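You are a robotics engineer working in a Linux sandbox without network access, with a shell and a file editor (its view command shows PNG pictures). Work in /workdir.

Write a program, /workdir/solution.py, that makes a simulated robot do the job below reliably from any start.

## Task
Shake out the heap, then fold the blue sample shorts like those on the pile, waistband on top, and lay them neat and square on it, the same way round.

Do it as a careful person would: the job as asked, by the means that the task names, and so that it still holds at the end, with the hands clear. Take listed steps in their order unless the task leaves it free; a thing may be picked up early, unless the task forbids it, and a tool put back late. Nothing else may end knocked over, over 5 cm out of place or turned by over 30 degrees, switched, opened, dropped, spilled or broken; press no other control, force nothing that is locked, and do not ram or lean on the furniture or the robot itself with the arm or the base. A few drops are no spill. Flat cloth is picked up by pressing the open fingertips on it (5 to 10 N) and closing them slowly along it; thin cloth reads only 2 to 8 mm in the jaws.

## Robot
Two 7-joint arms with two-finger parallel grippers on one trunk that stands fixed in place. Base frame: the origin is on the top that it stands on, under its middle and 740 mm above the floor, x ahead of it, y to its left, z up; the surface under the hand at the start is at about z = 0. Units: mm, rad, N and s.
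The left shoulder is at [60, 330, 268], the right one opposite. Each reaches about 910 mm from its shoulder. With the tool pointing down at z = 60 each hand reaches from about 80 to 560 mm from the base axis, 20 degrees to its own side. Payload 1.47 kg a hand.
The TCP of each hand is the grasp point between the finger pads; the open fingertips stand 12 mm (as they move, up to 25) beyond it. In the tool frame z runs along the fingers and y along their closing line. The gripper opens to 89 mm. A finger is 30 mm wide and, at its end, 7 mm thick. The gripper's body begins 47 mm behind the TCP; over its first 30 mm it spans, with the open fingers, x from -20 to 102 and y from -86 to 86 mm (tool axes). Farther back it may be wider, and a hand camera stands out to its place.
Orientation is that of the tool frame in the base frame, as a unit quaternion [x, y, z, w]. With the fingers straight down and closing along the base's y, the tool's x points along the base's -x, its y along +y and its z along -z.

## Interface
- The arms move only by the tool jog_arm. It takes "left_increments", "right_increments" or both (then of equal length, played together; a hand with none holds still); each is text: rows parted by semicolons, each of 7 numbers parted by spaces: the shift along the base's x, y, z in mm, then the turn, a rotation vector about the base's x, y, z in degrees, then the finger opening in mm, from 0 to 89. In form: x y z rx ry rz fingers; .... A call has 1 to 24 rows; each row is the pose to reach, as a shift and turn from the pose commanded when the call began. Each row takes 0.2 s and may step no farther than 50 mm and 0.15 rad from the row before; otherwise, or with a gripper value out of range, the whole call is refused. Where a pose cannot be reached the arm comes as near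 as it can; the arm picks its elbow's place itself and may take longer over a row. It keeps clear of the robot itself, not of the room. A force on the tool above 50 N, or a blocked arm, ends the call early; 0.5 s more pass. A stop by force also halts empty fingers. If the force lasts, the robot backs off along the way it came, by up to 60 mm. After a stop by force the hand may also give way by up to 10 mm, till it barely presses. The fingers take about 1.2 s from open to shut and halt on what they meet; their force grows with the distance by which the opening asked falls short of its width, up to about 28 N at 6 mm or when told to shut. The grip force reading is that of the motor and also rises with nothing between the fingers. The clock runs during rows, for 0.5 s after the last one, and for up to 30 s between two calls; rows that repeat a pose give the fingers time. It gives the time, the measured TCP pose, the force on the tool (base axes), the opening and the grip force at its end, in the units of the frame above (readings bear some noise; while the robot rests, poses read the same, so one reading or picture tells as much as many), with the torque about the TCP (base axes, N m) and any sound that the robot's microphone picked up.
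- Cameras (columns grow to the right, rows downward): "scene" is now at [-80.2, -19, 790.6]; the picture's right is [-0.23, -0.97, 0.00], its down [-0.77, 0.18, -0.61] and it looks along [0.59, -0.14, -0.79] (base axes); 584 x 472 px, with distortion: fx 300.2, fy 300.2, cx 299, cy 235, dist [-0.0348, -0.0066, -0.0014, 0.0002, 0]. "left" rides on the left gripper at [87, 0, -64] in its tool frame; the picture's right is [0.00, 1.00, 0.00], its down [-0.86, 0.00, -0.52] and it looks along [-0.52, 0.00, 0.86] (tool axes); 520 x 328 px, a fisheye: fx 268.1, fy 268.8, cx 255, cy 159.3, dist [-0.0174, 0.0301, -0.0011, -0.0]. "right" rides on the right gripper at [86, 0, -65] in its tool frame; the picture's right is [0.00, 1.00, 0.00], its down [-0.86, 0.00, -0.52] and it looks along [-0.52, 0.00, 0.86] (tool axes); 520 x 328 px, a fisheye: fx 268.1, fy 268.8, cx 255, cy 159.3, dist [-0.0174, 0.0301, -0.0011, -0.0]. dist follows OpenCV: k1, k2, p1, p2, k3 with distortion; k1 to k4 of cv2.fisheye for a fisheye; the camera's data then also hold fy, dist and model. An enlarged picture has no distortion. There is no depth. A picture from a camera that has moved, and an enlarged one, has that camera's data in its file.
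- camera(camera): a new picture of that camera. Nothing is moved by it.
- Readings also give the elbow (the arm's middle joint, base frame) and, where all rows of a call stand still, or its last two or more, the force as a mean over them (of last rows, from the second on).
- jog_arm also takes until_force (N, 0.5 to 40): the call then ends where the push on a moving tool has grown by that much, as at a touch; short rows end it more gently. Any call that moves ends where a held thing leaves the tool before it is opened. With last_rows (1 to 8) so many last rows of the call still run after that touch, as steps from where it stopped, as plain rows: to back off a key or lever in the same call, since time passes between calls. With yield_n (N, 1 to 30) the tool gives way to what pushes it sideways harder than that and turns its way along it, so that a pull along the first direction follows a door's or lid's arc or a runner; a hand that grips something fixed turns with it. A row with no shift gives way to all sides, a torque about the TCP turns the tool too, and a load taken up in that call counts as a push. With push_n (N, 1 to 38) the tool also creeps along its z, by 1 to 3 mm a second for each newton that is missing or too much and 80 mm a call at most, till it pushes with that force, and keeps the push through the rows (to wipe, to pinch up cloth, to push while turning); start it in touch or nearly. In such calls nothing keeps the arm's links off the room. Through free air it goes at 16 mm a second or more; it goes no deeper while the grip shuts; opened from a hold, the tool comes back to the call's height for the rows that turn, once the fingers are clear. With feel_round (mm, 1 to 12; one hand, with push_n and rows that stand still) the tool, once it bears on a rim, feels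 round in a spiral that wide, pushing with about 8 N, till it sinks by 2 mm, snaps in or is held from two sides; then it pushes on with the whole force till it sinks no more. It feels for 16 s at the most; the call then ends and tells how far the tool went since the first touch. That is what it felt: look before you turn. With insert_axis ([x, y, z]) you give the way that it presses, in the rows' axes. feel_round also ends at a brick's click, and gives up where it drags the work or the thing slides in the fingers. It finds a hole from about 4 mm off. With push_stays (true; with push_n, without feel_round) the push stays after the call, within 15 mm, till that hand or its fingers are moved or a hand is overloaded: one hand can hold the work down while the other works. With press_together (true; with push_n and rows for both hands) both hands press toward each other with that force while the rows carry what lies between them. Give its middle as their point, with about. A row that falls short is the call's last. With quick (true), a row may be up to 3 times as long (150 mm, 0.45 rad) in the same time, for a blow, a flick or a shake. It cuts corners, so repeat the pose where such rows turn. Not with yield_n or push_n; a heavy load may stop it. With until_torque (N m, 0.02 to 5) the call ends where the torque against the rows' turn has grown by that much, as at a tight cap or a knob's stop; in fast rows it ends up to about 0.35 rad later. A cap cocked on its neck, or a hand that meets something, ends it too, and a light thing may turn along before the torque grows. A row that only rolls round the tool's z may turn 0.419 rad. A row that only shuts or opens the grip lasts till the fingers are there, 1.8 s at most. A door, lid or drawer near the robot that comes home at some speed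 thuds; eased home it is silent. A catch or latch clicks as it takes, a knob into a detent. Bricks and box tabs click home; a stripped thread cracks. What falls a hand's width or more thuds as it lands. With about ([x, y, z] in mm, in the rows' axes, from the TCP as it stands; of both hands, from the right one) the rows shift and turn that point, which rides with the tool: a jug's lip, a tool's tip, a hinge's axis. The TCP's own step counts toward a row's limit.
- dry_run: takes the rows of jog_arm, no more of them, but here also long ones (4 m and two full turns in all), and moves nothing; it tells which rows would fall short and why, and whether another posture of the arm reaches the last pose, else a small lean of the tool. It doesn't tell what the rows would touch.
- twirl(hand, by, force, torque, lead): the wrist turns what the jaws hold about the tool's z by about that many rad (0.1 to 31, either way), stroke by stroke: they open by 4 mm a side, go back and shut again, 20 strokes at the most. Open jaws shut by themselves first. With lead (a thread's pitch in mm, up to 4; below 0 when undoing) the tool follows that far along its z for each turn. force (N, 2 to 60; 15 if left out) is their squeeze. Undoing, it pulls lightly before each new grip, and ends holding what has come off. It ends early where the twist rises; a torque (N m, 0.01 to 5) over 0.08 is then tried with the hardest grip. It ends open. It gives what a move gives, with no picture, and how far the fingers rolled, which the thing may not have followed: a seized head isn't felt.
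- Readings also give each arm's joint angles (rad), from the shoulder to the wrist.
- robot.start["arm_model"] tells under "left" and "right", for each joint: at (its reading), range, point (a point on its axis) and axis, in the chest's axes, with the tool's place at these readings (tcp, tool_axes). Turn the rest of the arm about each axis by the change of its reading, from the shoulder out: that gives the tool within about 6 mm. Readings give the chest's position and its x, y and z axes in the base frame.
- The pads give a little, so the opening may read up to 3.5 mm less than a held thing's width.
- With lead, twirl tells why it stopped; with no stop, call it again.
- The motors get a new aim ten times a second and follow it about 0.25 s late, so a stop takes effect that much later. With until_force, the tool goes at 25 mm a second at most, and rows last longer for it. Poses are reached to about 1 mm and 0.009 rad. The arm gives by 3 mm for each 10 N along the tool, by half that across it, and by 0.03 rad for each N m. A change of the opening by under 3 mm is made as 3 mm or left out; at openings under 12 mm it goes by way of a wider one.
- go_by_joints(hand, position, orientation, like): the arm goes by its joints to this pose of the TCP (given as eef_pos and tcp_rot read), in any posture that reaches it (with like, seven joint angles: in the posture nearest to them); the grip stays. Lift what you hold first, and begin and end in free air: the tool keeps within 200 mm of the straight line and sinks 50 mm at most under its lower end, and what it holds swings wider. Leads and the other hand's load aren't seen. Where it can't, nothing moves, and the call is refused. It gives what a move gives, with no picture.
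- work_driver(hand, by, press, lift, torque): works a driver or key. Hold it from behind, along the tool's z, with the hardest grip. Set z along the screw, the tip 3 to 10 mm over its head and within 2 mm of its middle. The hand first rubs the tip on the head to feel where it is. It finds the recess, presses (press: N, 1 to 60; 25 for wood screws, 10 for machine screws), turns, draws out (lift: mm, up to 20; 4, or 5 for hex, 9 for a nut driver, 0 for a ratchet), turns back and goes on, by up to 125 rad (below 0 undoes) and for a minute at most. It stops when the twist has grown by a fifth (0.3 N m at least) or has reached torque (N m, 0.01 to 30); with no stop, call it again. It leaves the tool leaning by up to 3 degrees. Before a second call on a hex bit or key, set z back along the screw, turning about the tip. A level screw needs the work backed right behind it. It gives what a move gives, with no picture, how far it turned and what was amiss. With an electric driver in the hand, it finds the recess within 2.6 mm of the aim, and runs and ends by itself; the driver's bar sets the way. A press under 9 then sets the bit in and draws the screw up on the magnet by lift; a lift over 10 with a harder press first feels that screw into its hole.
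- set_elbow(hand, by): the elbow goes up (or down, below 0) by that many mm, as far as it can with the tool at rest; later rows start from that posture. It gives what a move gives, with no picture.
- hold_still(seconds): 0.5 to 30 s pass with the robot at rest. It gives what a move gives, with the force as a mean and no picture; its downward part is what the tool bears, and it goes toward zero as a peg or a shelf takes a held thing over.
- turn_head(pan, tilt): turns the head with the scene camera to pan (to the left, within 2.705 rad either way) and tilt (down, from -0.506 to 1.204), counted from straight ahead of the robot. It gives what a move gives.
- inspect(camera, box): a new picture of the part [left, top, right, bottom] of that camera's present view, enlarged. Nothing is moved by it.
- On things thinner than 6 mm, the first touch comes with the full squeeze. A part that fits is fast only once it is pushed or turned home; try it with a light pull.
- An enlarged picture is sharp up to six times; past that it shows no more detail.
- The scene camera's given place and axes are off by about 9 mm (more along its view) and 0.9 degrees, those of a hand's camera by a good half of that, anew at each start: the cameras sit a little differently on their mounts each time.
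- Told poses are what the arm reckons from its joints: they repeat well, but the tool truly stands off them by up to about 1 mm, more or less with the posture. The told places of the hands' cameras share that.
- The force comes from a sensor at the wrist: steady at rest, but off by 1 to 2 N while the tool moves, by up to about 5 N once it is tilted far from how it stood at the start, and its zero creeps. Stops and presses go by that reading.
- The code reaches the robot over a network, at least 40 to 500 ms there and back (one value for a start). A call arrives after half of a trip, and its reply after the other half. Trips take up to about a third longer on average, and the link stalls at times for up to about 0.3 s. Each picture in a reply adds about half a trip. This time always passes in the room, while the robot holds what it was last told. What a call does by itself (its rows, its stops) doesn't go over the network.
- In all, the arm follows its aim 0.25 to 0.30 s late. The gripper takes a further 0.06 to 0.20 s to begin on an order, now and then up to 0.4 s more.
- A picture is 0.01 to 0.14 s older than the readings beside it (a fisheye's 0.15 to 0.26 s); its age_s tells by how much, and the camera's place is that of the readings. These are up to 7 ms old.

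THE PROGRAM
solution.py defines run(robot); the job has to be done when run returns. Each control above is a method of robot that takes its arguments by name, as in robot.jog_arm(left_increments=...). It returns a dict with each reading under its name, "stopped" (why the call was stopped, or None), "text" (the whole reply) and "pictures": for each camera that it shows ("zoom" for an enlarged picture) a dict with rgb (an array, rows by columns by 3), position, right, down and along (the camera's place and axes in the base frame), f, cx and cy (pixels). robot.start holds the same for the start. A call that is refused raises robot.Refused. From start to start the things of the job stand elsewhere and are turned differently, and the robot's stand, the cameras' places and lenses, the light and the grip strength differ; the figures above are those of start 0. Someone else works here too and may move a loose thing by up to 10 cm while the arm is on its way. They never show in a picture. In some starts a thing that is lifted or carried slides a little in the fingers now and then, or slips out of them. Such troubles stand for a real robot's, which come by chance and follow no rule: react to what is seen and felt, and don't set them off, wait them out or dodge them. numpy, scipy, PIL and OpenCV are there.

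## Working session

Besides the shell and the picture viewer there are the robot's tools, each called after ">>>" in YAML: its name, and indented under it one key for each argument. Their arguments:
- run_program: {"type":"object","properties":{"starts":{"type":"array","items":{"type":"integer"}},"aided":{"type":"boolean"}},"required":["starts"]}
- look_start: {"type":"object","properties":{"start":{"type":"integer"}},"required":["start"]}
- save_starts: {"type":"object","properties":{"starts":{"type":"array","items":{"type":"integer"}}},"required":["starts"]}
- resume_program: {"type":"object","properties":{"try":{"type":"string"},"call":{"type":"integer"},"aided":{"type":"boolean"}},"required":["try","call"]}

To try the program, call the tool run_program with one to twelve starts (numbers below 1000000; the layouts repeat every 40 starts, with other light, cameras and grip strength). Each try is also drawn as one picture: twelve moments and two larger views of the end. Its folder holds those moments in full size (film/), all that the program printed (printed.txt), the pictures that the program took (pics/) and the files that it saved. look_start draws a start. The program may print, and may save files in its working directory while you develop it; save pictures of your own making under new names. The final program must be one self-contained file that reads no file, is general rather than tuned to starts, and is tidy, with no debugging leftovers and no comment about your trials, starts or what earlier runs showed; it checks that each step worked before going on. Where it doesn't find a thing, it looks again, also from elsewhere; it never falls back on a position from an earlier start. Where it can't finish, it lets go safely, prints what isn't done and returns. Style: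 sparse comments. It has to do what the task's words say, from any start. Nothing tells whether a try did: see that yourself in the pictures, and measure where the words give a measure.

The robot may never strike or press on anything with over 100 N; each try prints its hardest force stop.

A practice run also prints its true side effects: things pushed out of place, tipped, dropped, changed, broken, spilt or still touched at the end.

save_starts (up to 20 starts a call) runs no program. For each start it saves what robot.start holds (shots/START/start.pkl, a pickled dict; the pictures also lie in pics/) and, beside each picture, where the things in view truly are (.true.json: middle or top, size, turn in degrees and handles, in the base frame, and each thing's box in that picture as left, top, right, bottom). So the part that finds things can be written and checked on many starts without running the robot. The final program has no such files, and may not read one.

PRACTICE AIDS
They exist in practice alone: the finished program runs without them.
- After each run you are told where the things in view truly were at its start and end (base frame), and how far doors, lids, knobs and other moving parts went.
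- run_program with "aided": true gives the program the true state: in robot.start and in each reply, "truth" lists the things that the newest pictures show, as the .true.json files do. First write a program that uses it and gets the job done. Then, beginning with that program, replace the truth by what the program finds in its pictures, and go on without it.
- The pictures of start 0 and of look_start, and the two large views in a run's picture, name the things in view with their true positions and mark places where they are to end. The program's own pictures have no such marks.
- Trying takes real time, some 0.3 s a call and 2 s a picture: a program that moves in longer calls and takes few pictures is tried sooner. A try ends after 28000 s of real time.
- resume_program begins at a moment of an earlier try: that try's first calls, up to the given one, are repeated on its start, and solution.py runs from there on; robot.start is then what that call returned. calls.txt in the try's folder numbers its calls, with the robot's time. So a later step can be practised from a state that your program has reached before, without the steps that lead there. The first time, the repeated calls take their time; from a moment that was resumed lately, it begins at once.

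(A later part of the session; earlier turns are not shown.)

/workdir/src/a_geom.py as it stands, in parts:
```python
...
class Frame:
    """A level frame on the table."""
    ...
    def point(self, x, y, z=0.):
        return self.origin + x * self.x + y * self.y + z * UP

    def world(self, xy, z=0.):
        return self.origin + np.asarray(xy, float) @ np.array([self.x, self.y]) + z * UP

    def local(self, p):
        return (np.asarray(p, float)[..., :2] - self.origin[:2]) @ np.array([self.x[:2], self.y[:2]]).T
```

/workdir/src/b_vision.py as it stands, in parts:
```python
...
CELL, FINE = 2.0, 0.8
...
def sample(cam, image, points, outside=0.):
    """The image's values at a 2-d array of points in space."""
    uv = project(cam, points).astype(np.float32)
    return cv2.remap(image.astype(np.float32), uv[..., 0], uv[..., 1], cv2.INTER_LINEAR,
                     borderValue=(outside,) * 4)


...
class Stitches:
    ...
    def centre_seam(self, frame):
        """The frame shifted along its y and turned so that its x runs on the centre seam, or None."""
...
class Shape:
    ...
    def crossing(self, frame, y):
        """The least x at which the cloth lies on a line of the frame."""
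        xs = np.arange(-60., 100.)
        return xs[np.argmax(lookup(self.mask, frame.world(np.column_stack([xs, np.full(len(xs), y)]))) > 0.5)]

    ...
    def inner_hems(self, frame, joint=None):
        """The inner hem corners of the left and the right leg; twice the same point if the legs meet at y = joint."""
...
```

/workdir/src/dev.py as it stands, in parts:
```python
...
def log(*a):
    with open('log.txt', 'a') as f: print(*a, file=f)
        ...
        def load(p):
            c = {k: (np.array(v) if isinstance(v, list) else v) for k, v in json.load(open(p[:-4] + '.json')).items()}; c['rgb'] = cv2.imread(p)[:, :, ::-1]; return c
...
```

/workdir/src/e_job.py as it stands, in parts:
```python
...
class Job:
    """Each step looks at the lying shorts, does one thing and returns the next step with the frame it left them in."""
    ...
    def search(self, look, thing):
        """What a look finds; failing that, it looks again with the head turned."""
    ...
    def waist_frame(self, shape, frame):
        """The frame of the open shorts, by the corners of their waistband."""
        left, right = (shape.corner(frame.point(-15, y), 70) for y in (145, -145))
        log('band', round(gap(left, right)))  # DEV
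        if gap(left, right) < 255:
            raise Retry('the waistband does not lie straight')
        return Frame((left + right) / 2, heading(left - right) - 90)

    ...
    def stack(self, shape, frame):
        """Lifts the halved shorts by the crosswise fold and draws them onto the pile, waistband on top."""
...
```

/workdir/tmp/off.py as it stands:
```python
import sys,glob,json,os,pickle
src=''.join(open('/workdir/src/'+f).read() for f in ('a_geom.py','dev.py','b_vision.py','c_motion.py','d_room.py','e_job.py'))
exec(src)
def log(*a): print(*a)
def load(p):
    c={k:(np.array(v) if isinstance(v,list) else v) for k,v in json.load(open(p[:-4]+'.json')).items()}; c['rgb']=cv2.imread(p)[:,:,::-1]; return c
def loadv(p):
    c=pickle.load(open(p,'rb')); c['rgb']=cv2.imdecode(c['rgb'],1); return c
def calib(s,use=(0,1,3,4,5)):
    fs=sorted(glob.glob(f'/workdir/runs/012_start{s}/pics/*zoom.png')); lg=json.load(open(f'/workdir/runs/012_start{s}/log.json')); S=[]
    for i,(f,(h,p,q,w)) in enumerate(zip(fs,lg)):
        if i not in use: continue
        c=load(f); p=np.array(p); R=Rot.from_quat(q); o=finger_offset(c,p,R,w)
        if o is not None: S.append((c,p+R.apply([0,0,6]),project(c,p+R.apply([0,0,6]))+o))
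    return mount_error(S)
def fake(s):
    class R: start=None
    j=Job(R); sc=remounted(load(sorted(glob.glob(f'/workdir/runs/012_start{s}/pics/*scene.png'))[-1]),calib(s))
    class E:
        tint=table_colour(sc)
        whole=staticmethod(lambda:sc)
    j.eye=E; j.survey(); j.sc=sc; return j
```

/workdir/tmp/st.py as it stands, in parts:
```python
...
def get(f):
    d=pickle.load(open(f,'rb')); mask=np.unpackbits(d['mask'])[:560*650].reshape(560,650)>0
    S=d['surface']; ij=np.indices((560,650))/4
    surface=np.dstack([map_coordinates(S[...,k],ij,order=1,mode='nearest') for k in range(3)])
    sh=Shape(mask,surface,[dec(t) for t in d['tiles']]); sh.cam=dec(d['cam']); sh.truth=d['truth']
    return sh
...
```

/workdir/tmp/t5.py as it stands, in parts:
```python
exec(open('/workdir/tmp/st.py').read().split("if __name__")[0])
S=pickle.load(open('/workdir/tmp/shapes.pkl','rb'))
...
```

View /workdir/tmp/a1.jpg

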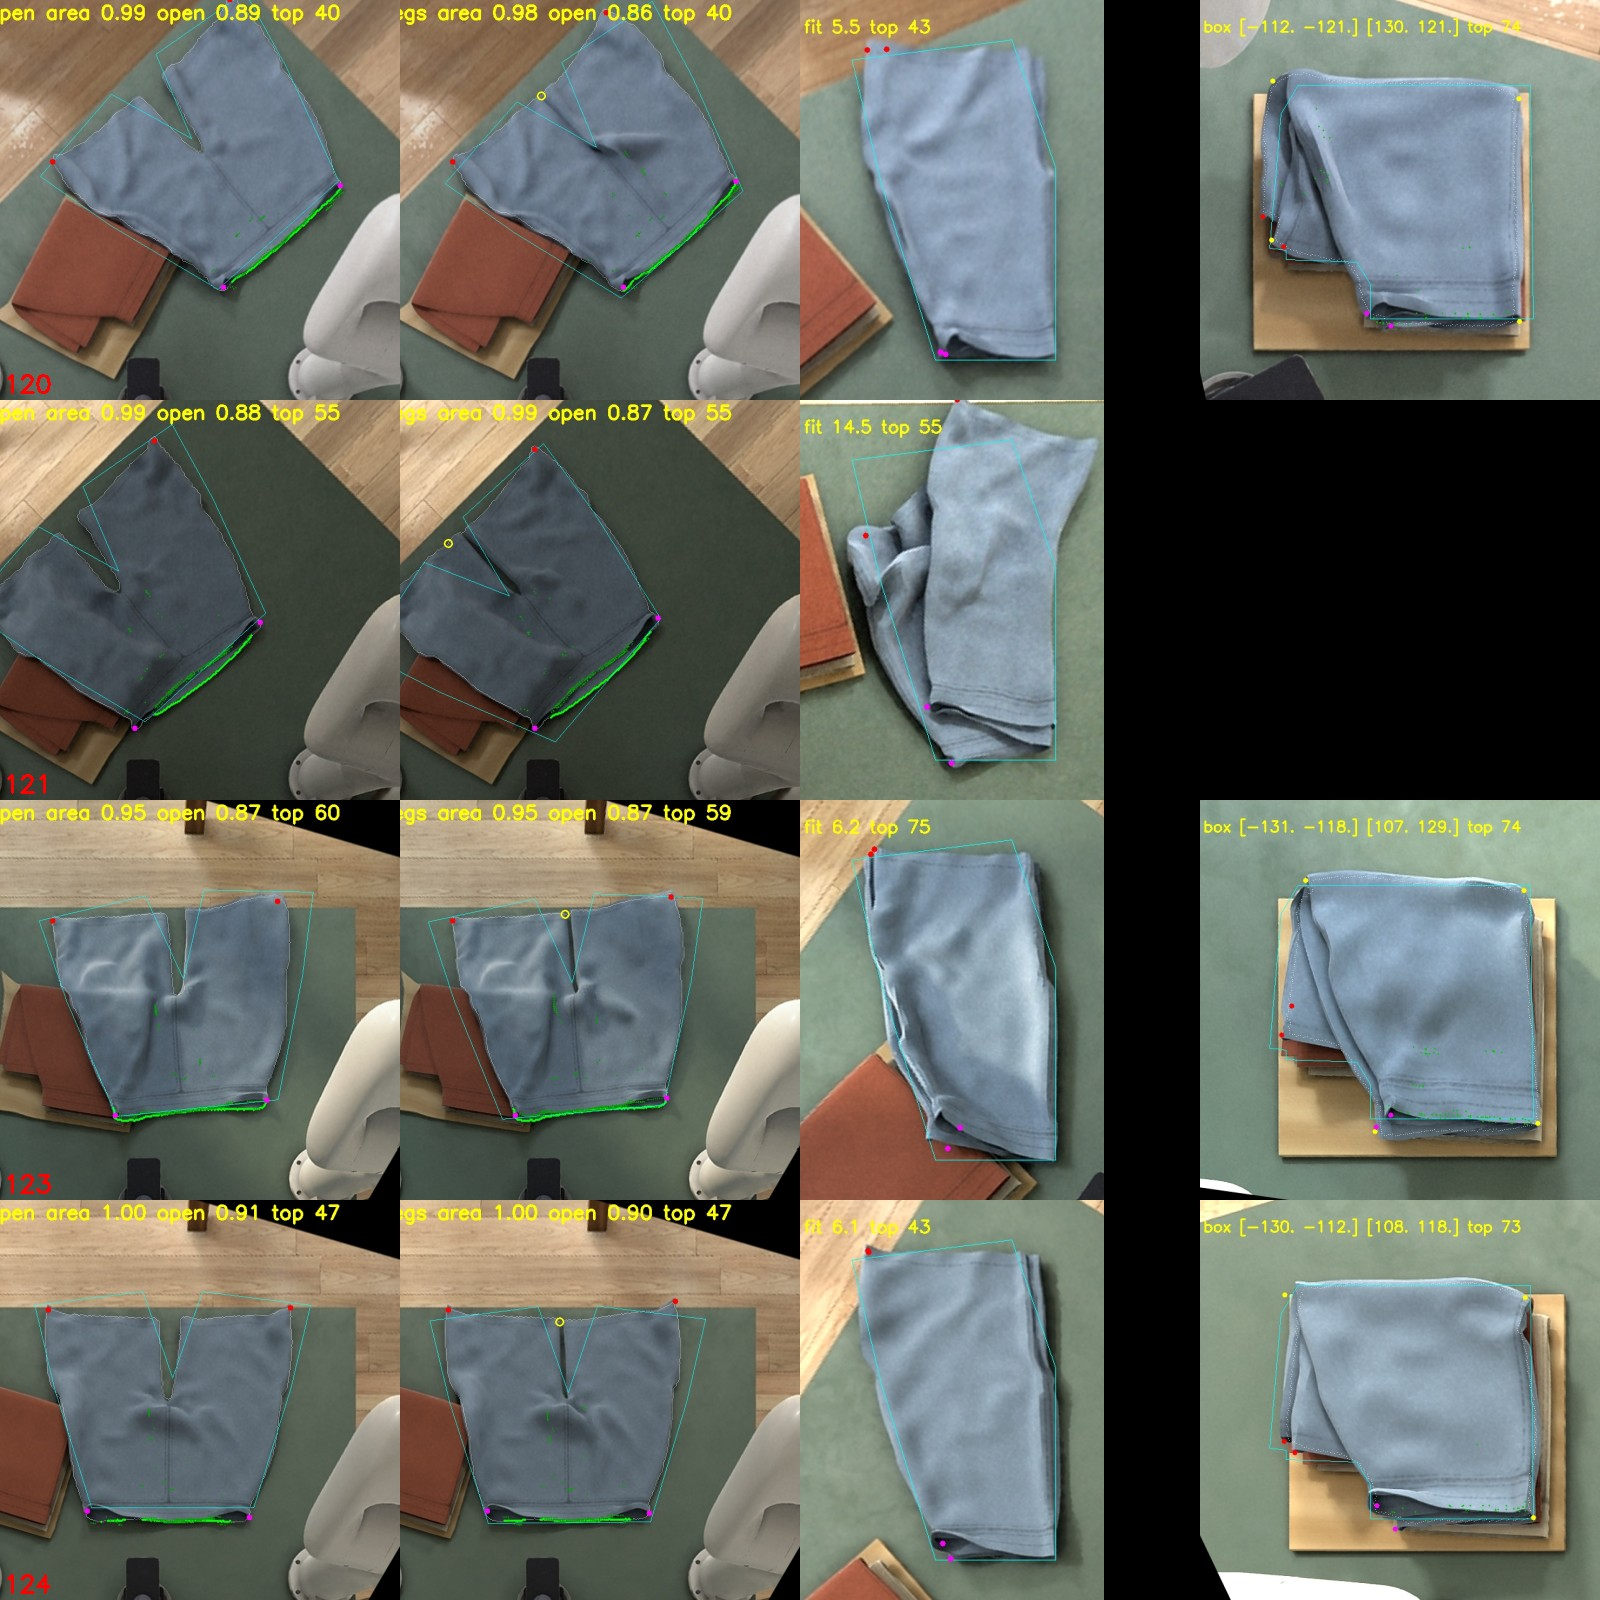

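View /workdir/tmp/a2.jpg

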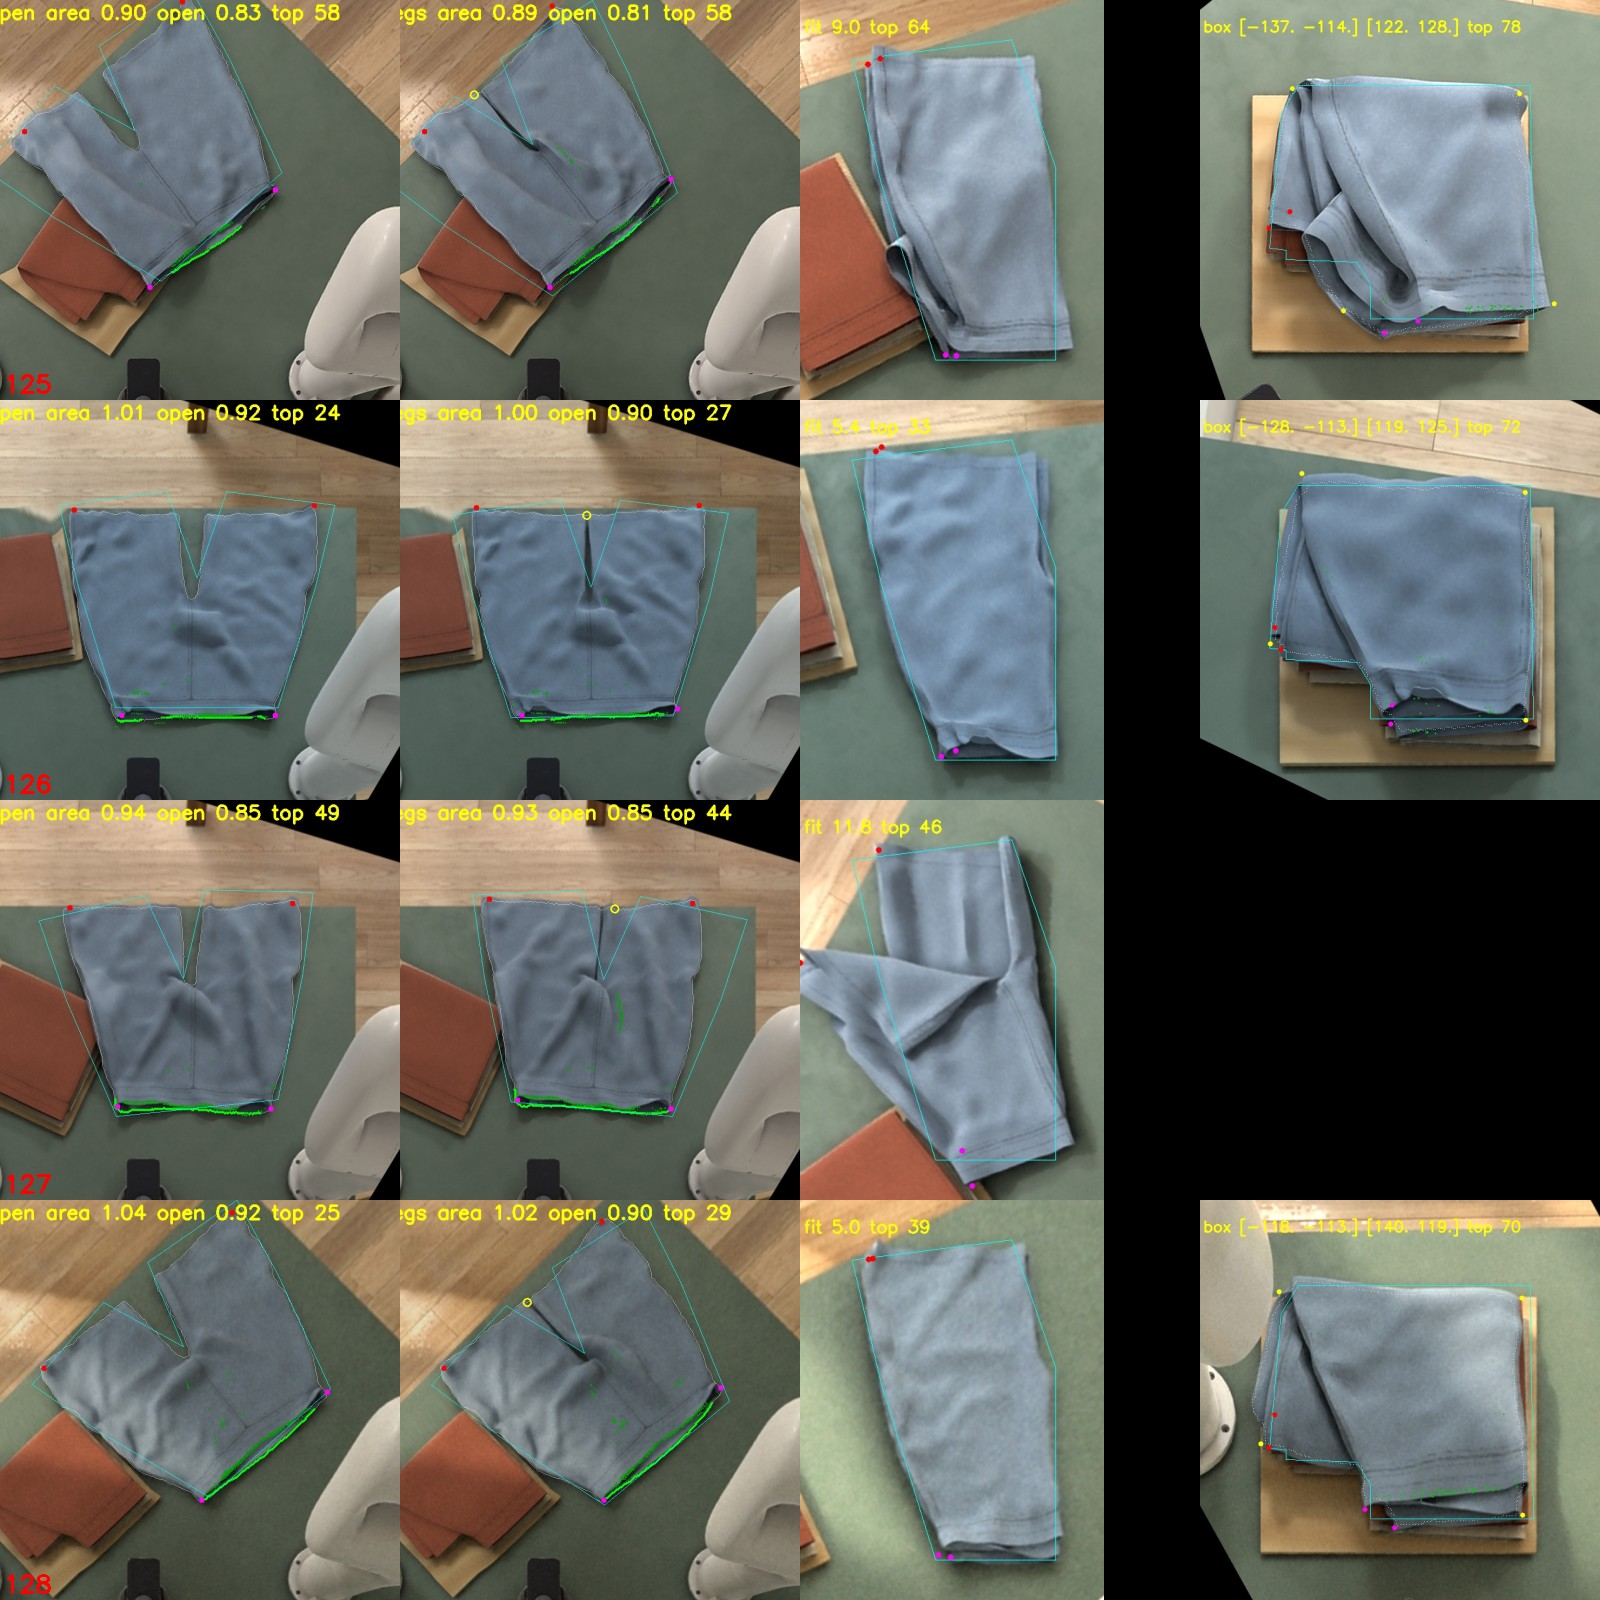

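View /workdir/tmp/a.jpg

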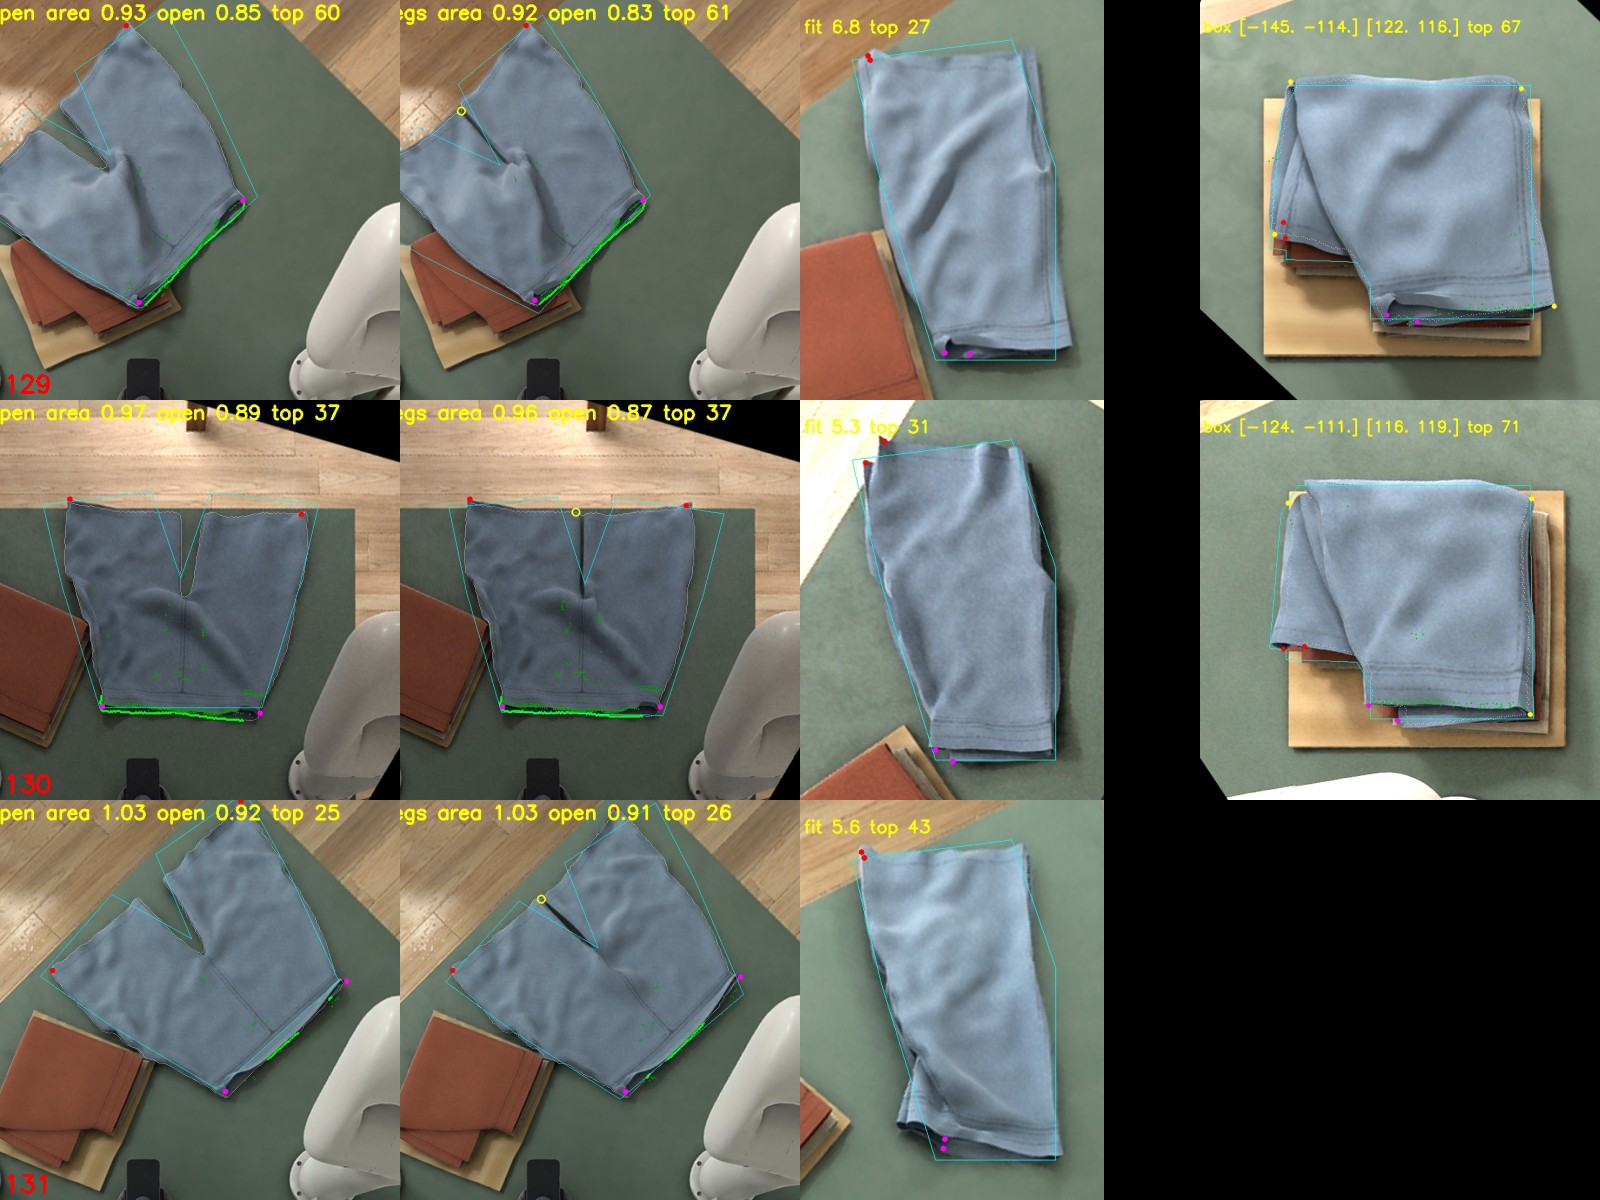

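```bash
cd /workdir && grep -H "^end true" runs/036*/log.txt | cut -c15- ; cat tmp/st.py | head -20; python3 - <<'EOF'
import pickle,glob
f=sorted(glob.glob('/workdir/runs/036_start124/v*_end.pkl'))[0]
print(pickle.load(open(f,'rb'))['truth'])
import json
print(json.load(open(glob.glob('/workdir/shots/4/pics/*scene*.true.json')[0])))
EOF
grep -n -B3 -A3 "force" runs/036_start123/log.txt | cut -c1-260 | head -40
```

```text
120/log.txt:end true corners [[-113, -96, 52], [121, -113, 55], [122, 39, 49], [-114, 115, 47]] own [[130, 16, 43], [110, 45, 45], [8, 120, 39], [31, 108, 65]] neck [-104.  112.] top 74.0 open 0.32
123/log.txt:end true corners [[89, -113, 45], [23, 125, 38], [-131, 118, 50], [-118, -104, 56]] own [[102, 6, 39], [112, 34, 46], [22, 121, 32], [9, 110, 62]] neck [-131.  118.] top 74.0 open 0.31
124/log.txt:end true corners [[109, -100, 46], [100, 50, 54], [-127, 112, 50], [-119, -97, 50]] own [[110, 40, 48], [100, 50, 54], [5, 123, 38], [22, 101, 68]] neck [-126.  107.] top 73.0 open 0.31
125/log.txt:end true corners [[-114, -101, 51], [102, -106, 60], [54, 105, 52], [-147, 99, 47]] own [[124, 27, 52], [105, 11, 39], [-17, 115, 77], [14, 126, 37]] neck [89. 38.] top 78.0 open 0.33
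126/log.txt:end true corners [[-120, -102, 54], [93, -120, 52], [123, 42, 39], [-120, 115, 46]] own [[119, 26, 39], [113, 48, 41], [8, 118, 31], [8, 100, 54]] neck [-117.  108.] top 72.0 open 0.32
128/log.txt:end true corners [[115, -103, 40], [132, 42, 40], [-117, 110, 48], [-116, -97, 43]] own [[124, 45, 48], [119, 14, 40], [33, 104, 63], [5, 122, 40]] neck [-110.  108.] top 70.0 open 0.31
129/log.txt:end true corners [[104, -112, 41], [119, 33, 45], [-147, 101, 57], [-116, -106, 52]] own [[110, 21, 41], [108, 36, 48], [-17, 116, 45], [12, 109, 58]] neck [-129.  103.] top 67.0 open 0.32
130/log.txt:end true corners [[106, -92, 48], [111, 47, 59], [-124, 109, 42], [-126, -96, 48]] own [[91, 45, 49], [111, 47, 59], [3, 115, 34], [30, 100, 58]] neck [-118.  103.] top 71.0 open 0.3
exec(open('/workdir/tmp/off.py').read())
dec=lambda c:{**c,'rgb':cv2.imdecode(c['rgb'],1)}
def get(f):
    d=pickle.load(open(f,'rb')); mask=np.unpackbits(d['mask'])[:560*650].reshape(560,650)>0
    S=d['surface']; ij=np.indices((560,650))/4
    surface=np.dstack([map_coordinates(S[...,k],ij,order=1,mode='nearest') for k in range(3)])
    sh=Shape(mask,surface,[dec(t) for t in d['tiles']]); sh.cam=dec(d['cam']); sh.truth=d['truth']
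    return sh
if __name__=='__main__':
    for f in sorted(glob.glob('/workdir/runs/'+sys.argv[1])):
        sh=get(f); e=sh.waistband(); tr=sh.truth
        W=np.array([to_map(sh,p) for p in tr['own_corners'][2:]])
        onout=np.linalg.norm(sh.edge[:,None]-W,axis=-1).min(0)
        print(f[14:],'%.2f'%sh.share,'W gap %d'%gap(*W),'off outline',onout,'|', e and ('len %d'%gap(*sh.edge[e]), np.linalg.norm(sh.edge[e][:,None]-W,axis=-1).min(1)))
{'name': 'blue sample shorts', 'centre': [308.0, 254.0, 48.0], 'corners': [[432.0, 352.0, 46.0], [286.0, 386.0, 54.0], [161.0, 187.0, 50.0], [364.0, 134.0, 50.0]], 'top_z': 73.0, 'own_corners': [[299.0, 393.0, 48.0], [286.0, 386.0, 54.0], [189.0, 316.0, 38.0], [215.0, 326.0, 68.0]], 'lies_open': 0.31, 'neck': [166.0, 187.0, 68.0]}
{'time_s': 0.0, 'things': [{'name': 'blue sample shorts', 'centre': [325.0, -163.0, 32.0], 'corners': [[409.0, -94.0, 74.0], [300.0, -50.0, 6.0], [220.0, -191.0, 8.0], [361.0, -297.0, 14.0]], 'top_z': 105.0, 'own_corners': [[365.0, -204.0, 1.0], [337.0, -77.0, 2.0], [288.0, -112.0, 2.0], [278.0, -248.0, 1.0]], 'lies_open': 0.23, 'neck': [217.0, -160.0, 4.0], 'box': [241, 205, 327, 281]}, {'name': 'folded shorts', 'centre': [306.0, 280.0, 30.0], 'size': [259.0, 230.0, 16.0], 'yaw': 74.0, 'tilt': 0, 'foot_top_z': [22.0, 38.0], 'box': [67, 263, 173, 359]}]}
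72-TIP right views 8 L 552 est-true H [ 11. -14.   8.] off [52. 48.] second W [-99.  13.  32.] swing [29. 40.  2.]
73-l t63.6 [422.  26. 215.] err [-0. -0.  1.] face 90 [ -0. -70.] F [-0. -0.  0.] w 88.8 g 0.0 q 0.3 -0.0 0.0 2.5 1.6 1.1 0.8 el-300 384s
74-l t66.6 [422.  26. 215.] err [-2.  0. -2.] face 90 [ -1. -70.] F [-0.  0.  0.] w 2.9 g 9.4 q 0.3 -0.0 0.0 2.5 1.5 1.1 0.8 el-300 404s
75:    ['stopped in row 1 (left hand): the force on the tool passed its limit at 50 N (the readings are from after the stop); the commanded pose is now the measured one']
76-CATCH 17 w 2.9 g 9.4
77-l t68.6 [360. 237. 520.] err [ 0.  0. -0.] face 90 [-0. -1.] F [-1. -1. -1.] w 2.9 g 9.3 q 0.0 -0.3 0.2 1.5 0.1 2.0 1.8 el-209 418s
78-r t68.6 [ 360. -237.  520.] err [-0. -1.  0.] face -90 [ 0. -0.] F [-0.  1. -0.] w 1.7 g 26.1 q -0.2 -0.4 0.3 1.5 0.1 2.0 1.7 el-206 418s
--
114-r t96.8 [ 316. -214.  520.] err [-0. -1. -0.] face -80 [-0.  1.] F [ 0.  0. -1.] w 8.4 g 25.3 q 0.0 -0.5 0.2 1.6 0.1 2.0 1.7 el-175 615s
115-l t98.2 [262.  92. 520.] err [ 11. -61.  -1.] face -80 [ 0. -2.] F [ 0. -3. -1.] w 2.9 g 25.9 q 0.9 -0.2 0.0 1.4 0.0 1.9 -0.5 el-257 623s
116-r t98.2 [ 327. -282.  520.] err [-10.  61.   0.] face -80 [-0.  1.] F [-0.  4. -1.] w 8.4 g 24.9 q 0.0 -0.5 0.2 1.6 0.1 2.0 1.6 el-175 623s
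117:    ["stopped in row 2 (left hand): the force on the tool changed by as much as was asked; the commanded pose now lies on the row's line, as far along as the tool got"]
118-l t98.9 [274.  28. 519.] err [-0. -0.  0.] face -80 [ 0. -1.] F [-0.  0. -1.] w 2.9 g 26.0 q 0.9 -0.2 0.0 1.4 0.0 1.9 -0.5 el-258 626s
119-r t98.9 [ 317. -218.  520.] err [ 0. -1. -0.] face -80 [-0.  1.] F [-0.  1. -1.] w 8.4 g 25.2 q 0.0 -0.5 0.2 1.6 0.1 2.0 1.7 el-175 626s
120-l t101.4 [273.  28. 520.] err [ 0.  1. -0.] face -80 [ 0. -2.] F [-0. -0. -1.] w 2.9 g 25.7 q 0.9 -0.2 0.0 1.4 0.0 1.9 -0.5 el-256 642s
--
167-r t142.1 [598. -84. 380.] err [-0. -0.  1.] face -52 [3. 1.] F [-0.  1. -1.] w 4.8 g 25.5 q 0.4 0.4 -0.0 1.0 0.0 1.6 1.3 el-414 892s
168-l t143.5 [382. 193. 380.] err [ 12. -16.   0.] face -52 [ 0. -0.] F [ 1. -2. -1.] w 5.3 g 16.2 q 0.6 -0.4 -0.1 2.0 -0.0 1.5 -0.4 el-216 903s
169-r t143.5 [ 615. -107.  381.] err [-13.  18.   0.] face -52 [3. 2.] F [-1.  2. -1.] w 4.8 g 26.3 q 0.4 0.4 -0.0 1.1 0.0 1.6 1.3 el-412 903s
170:    ["stopped in row 2 (left hand): the force on the tool changed by as much as was asked; the commanded pose now lies on the row's line, as far along as the tool got"]
171-l t144.3 [396. 174. 381.] err [ 0.  1. -1.] face -52 [ 0. -0.] F [ 0. -0. -1.] w 5.3 g 15.7 q 0.6 -0.4 -0.1 2.0 -0.0 1.5 -0.4 el-218 909s
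172-r t144.3 [600. -86. 381.] err [ 1. -2.  0.] face -52 [3. 2.] F [-0.  1. -1.] w 4.8 g 25.8 q 0.4 0.4 -0.0 1.1 0.0 1.6 1.3 el-411 909s
173-l t147.1 [396. 175. 380.] err [-0. -0. -0.] face -52 [ 0. -0.] F [ 0. -1. -1.] w 5.3 g 15.7 q 0.5 -0.4 -0.1 2.0 -0.0 1.5 -0.4 el-218 939s
```

```bash
cd /workdir && cat > tmp/at.py <<'EOF'
import cv2,glob,sys,re,numpy as np
ims=[]
for d in sorted(glob.glob('/workdir/runs/'+sys.argv[1])):
    L=open(d+'/log.txt').read().split('\n'); C=[]
    for l in L:
        if l.startswith('TIP'): e=re.search(r'est-true . (\[.*?\])',l); hd=l.split()[1][0]
        if l.startswith('CATCH'): C.append((float(l.split()[3]),hd+re.sub(r'[. ]+',' ',e.group(1)) if e else ''))
    for f,(w,e) in zip(sorted(glob.glob(d+'/v*_at.jpg'),key=lambda f:int(f.split('/')[-1][1:].split('_')[0])),C):
        im=cv2.imread(f)[::-1,::-1][20:300,110:410]; im=np.clip(im*170./np.percentile(im,75),0,255).astype(np.uint8).copy(); cv2.putText(im,'%s %.1f %s'%(d[-3:],w,e),(3,270),0,0.6,(0,255,255),2); ims.append((w,im))
ims=[i for w,i in sorted(ims,key=lambda a:a[0])][:int(sys.argv[2])]; ims+=[ims[0]*0]*(-len(ims)%6)
cv2.imwrite('/workdir/tmp/a.jpg',np.vstack([np.hstack(ims[i:i+6]) for i in range(0,len(ims),6)]),[1,90])
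EOF
python3 tmp/at.py '036*' 24
```

```text
(no output)
```

View /workdir/tmp/a.jpg

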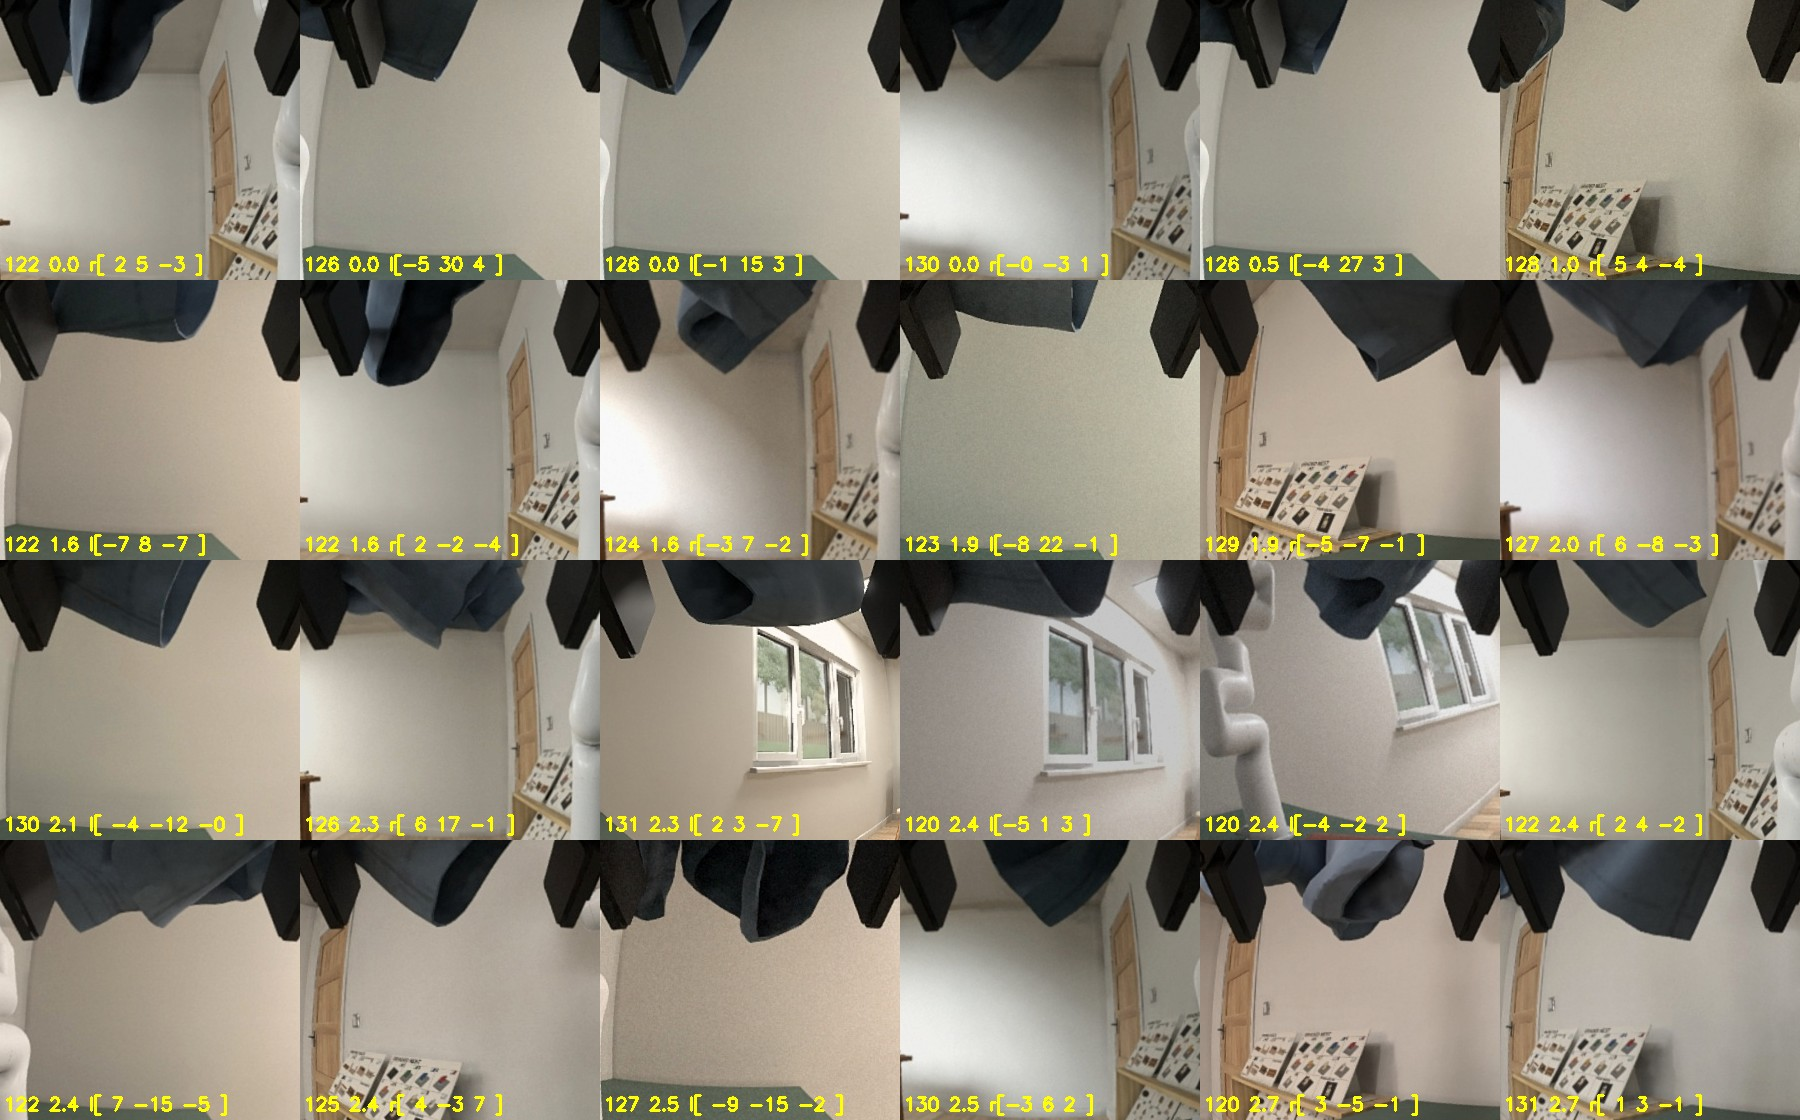

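```bash
cd /workdir && cat > tmp/sl.py <<'EOF'
exec(open('/workdir/tmp/st.py').read().split("if __name__")[0])
import re
log=lambda *a:None
def num(f): return int(f.split('/')[-1][1:].split('_')[0])
def slit(self, frame):
    best=(0,None)
    for turn in range(-12,13,3):
        f=Frame(frame.origin,frame.yaw+turn)
        g=np.stack(np.mgrid[-75:0:2.,-45:45:1.],-1)
        ij=(f.world(g)[...,:2]-self.corner)/FINE
        grey=np.median(map_coordinates(self.grey,np.moveaxis(ij,-1,0),order=1,mode='nearest'),0)
        dip=(np.minimum(np.roll(grey,9),np.roll(grey,-9))-grey)[10:-10]
        if dip.max()>best[0]: best=(dip.max(),f.point(0,np.argmax(dip)-35))
    return best
ims=[]
for d in sorted(glob.glob('/workdir/runs/'+sys.argv[1])):
    fs=sorted(glob.glob(d+'/v*_legs.pkl'),key=num)
    if len(fs)<2: continue
    l=[l for l in open(d+'/log.txt') if l.startswith('lay ')][-1]; v=[float(x) for x in re.findall(r'-?[\d.]+',l.split('[')[1])]
    frame=Frame(v[:2],v[3]); a,b=get(fs[0]),get(fs[1])
    frame=Job.waist_frame(None,a,frame); f0=frame; frame=a.stitches.centre_seam(frame) or frame; frame=Frame(frame.point(a.crossing(frame,0),0),frame.yaw)
    hems=a.inner_hems(frame); c=frame.local(hems); mover=np.argmax(np.linalg.norm(c-[c[:,0].max(),0],axis=1)); side=(1,-1)[mover]; x,y=c[1-mover]; joint=(y if abs(y)<35 else 0)+4*side
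    J=frame.point(x-26,joint); f2=b.stitches.centre_seam(frame) or frame
    dip,S=slit(b.stitches,Frame(J,frame.yaw))
    print(d[-3:],'seam vs band',f0.local(frame.origin),round(frame.yaw-f0.yaw),'second',frame.local(f2.origin),f2.yaw-frame.yaw,'slit %.2f'%dip,Frame(J,frame.yaw).local(S)*side)
    g=np.stack(np.mgrid[420:-30:-1.,130:-130:-1.],-1); im=sample(b.cam,b.cam['rgb'],frame.world(g,7))[...,::-1]; im=np.clip(im*150/np.percentile(im,70),0,255).astype(np.uint8).copy()
    px=lambda p:(int(130-frame.local(p)[1]),int(420-frame.local(p)[0]))
    cv2.circle(im,px(J),5,(0,255,255),1); cv2.circle(im,px(S),3,(0,0,255),1); cv2.line(im,px(f2.point(0,0)),px(f2.point(45,0)),(0,255,0),1);cv2.line(im,px(frame.point(-30,0)),px(frame.point(0,0)),(0,255,255),1);cv2.circle(im,px(f0.origin),3,(255,0,255),1); cv2.putText(im,d[-3:],(3,20),0,0.7,(0,0,255),2); ims.append(im)
ims+=[ims[0]*0]*(-len(ims)%6)
cv2.imwrite('/workdir/tmp/a.jpg',np.vstack([np.hstack(ims[i:i+6]) for i in range(0,len(ims),6)]),[1,92])
EOF
python3 tmp/sl.py '036*'
```

```text
120 seam vs band [-5.  5.] 0 second [0. 1.] 0.0 slit 0.54 [-0. -0.]
121 seam vs band [-11.  -1.] 4 second [ 1. -8.] 6.0 slit 0.80 [-0. -0.]
123 seam vs band [ 1. 12.] 0 second [0. 1.] 0.0 slit 0.49 [-0.  8.]
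124 seam vs band [-5. -8.] 2 second [-0.  1.] 0.0 slit 0.51 [ 0. -1.]
125 seam vs band [-13.   5.] 0 second [ 0. -3.] 2.0 slit 1.03 [-0.  1.]
126 seam vs band [4. 4.] 0 second [-0.  1.] 0.0 slit 0.41 [-1. 17.]
127 seam vs band [3. 3.] -2 second [0. 4.] -4.0 slit 2.40 [0. 0.]
128 seam vs band [-10.  -3.] 0 second [0. 2.] 0.0 slit 1.15 [ 0. -1.]
129 seam vs band [-2. -0.] 0 second [0. 0.] 0.0 slit 0.67 [-0. -2.]
130 seam vs band [ 4. -4.] 0 second [ 0. -1.] 2.0 slit 0.88 [-0. -0.]
131 seam vs band [-4. 11.] -4 second [0. 2.] 0.0 slit 1.51 [-0.  1.]
```

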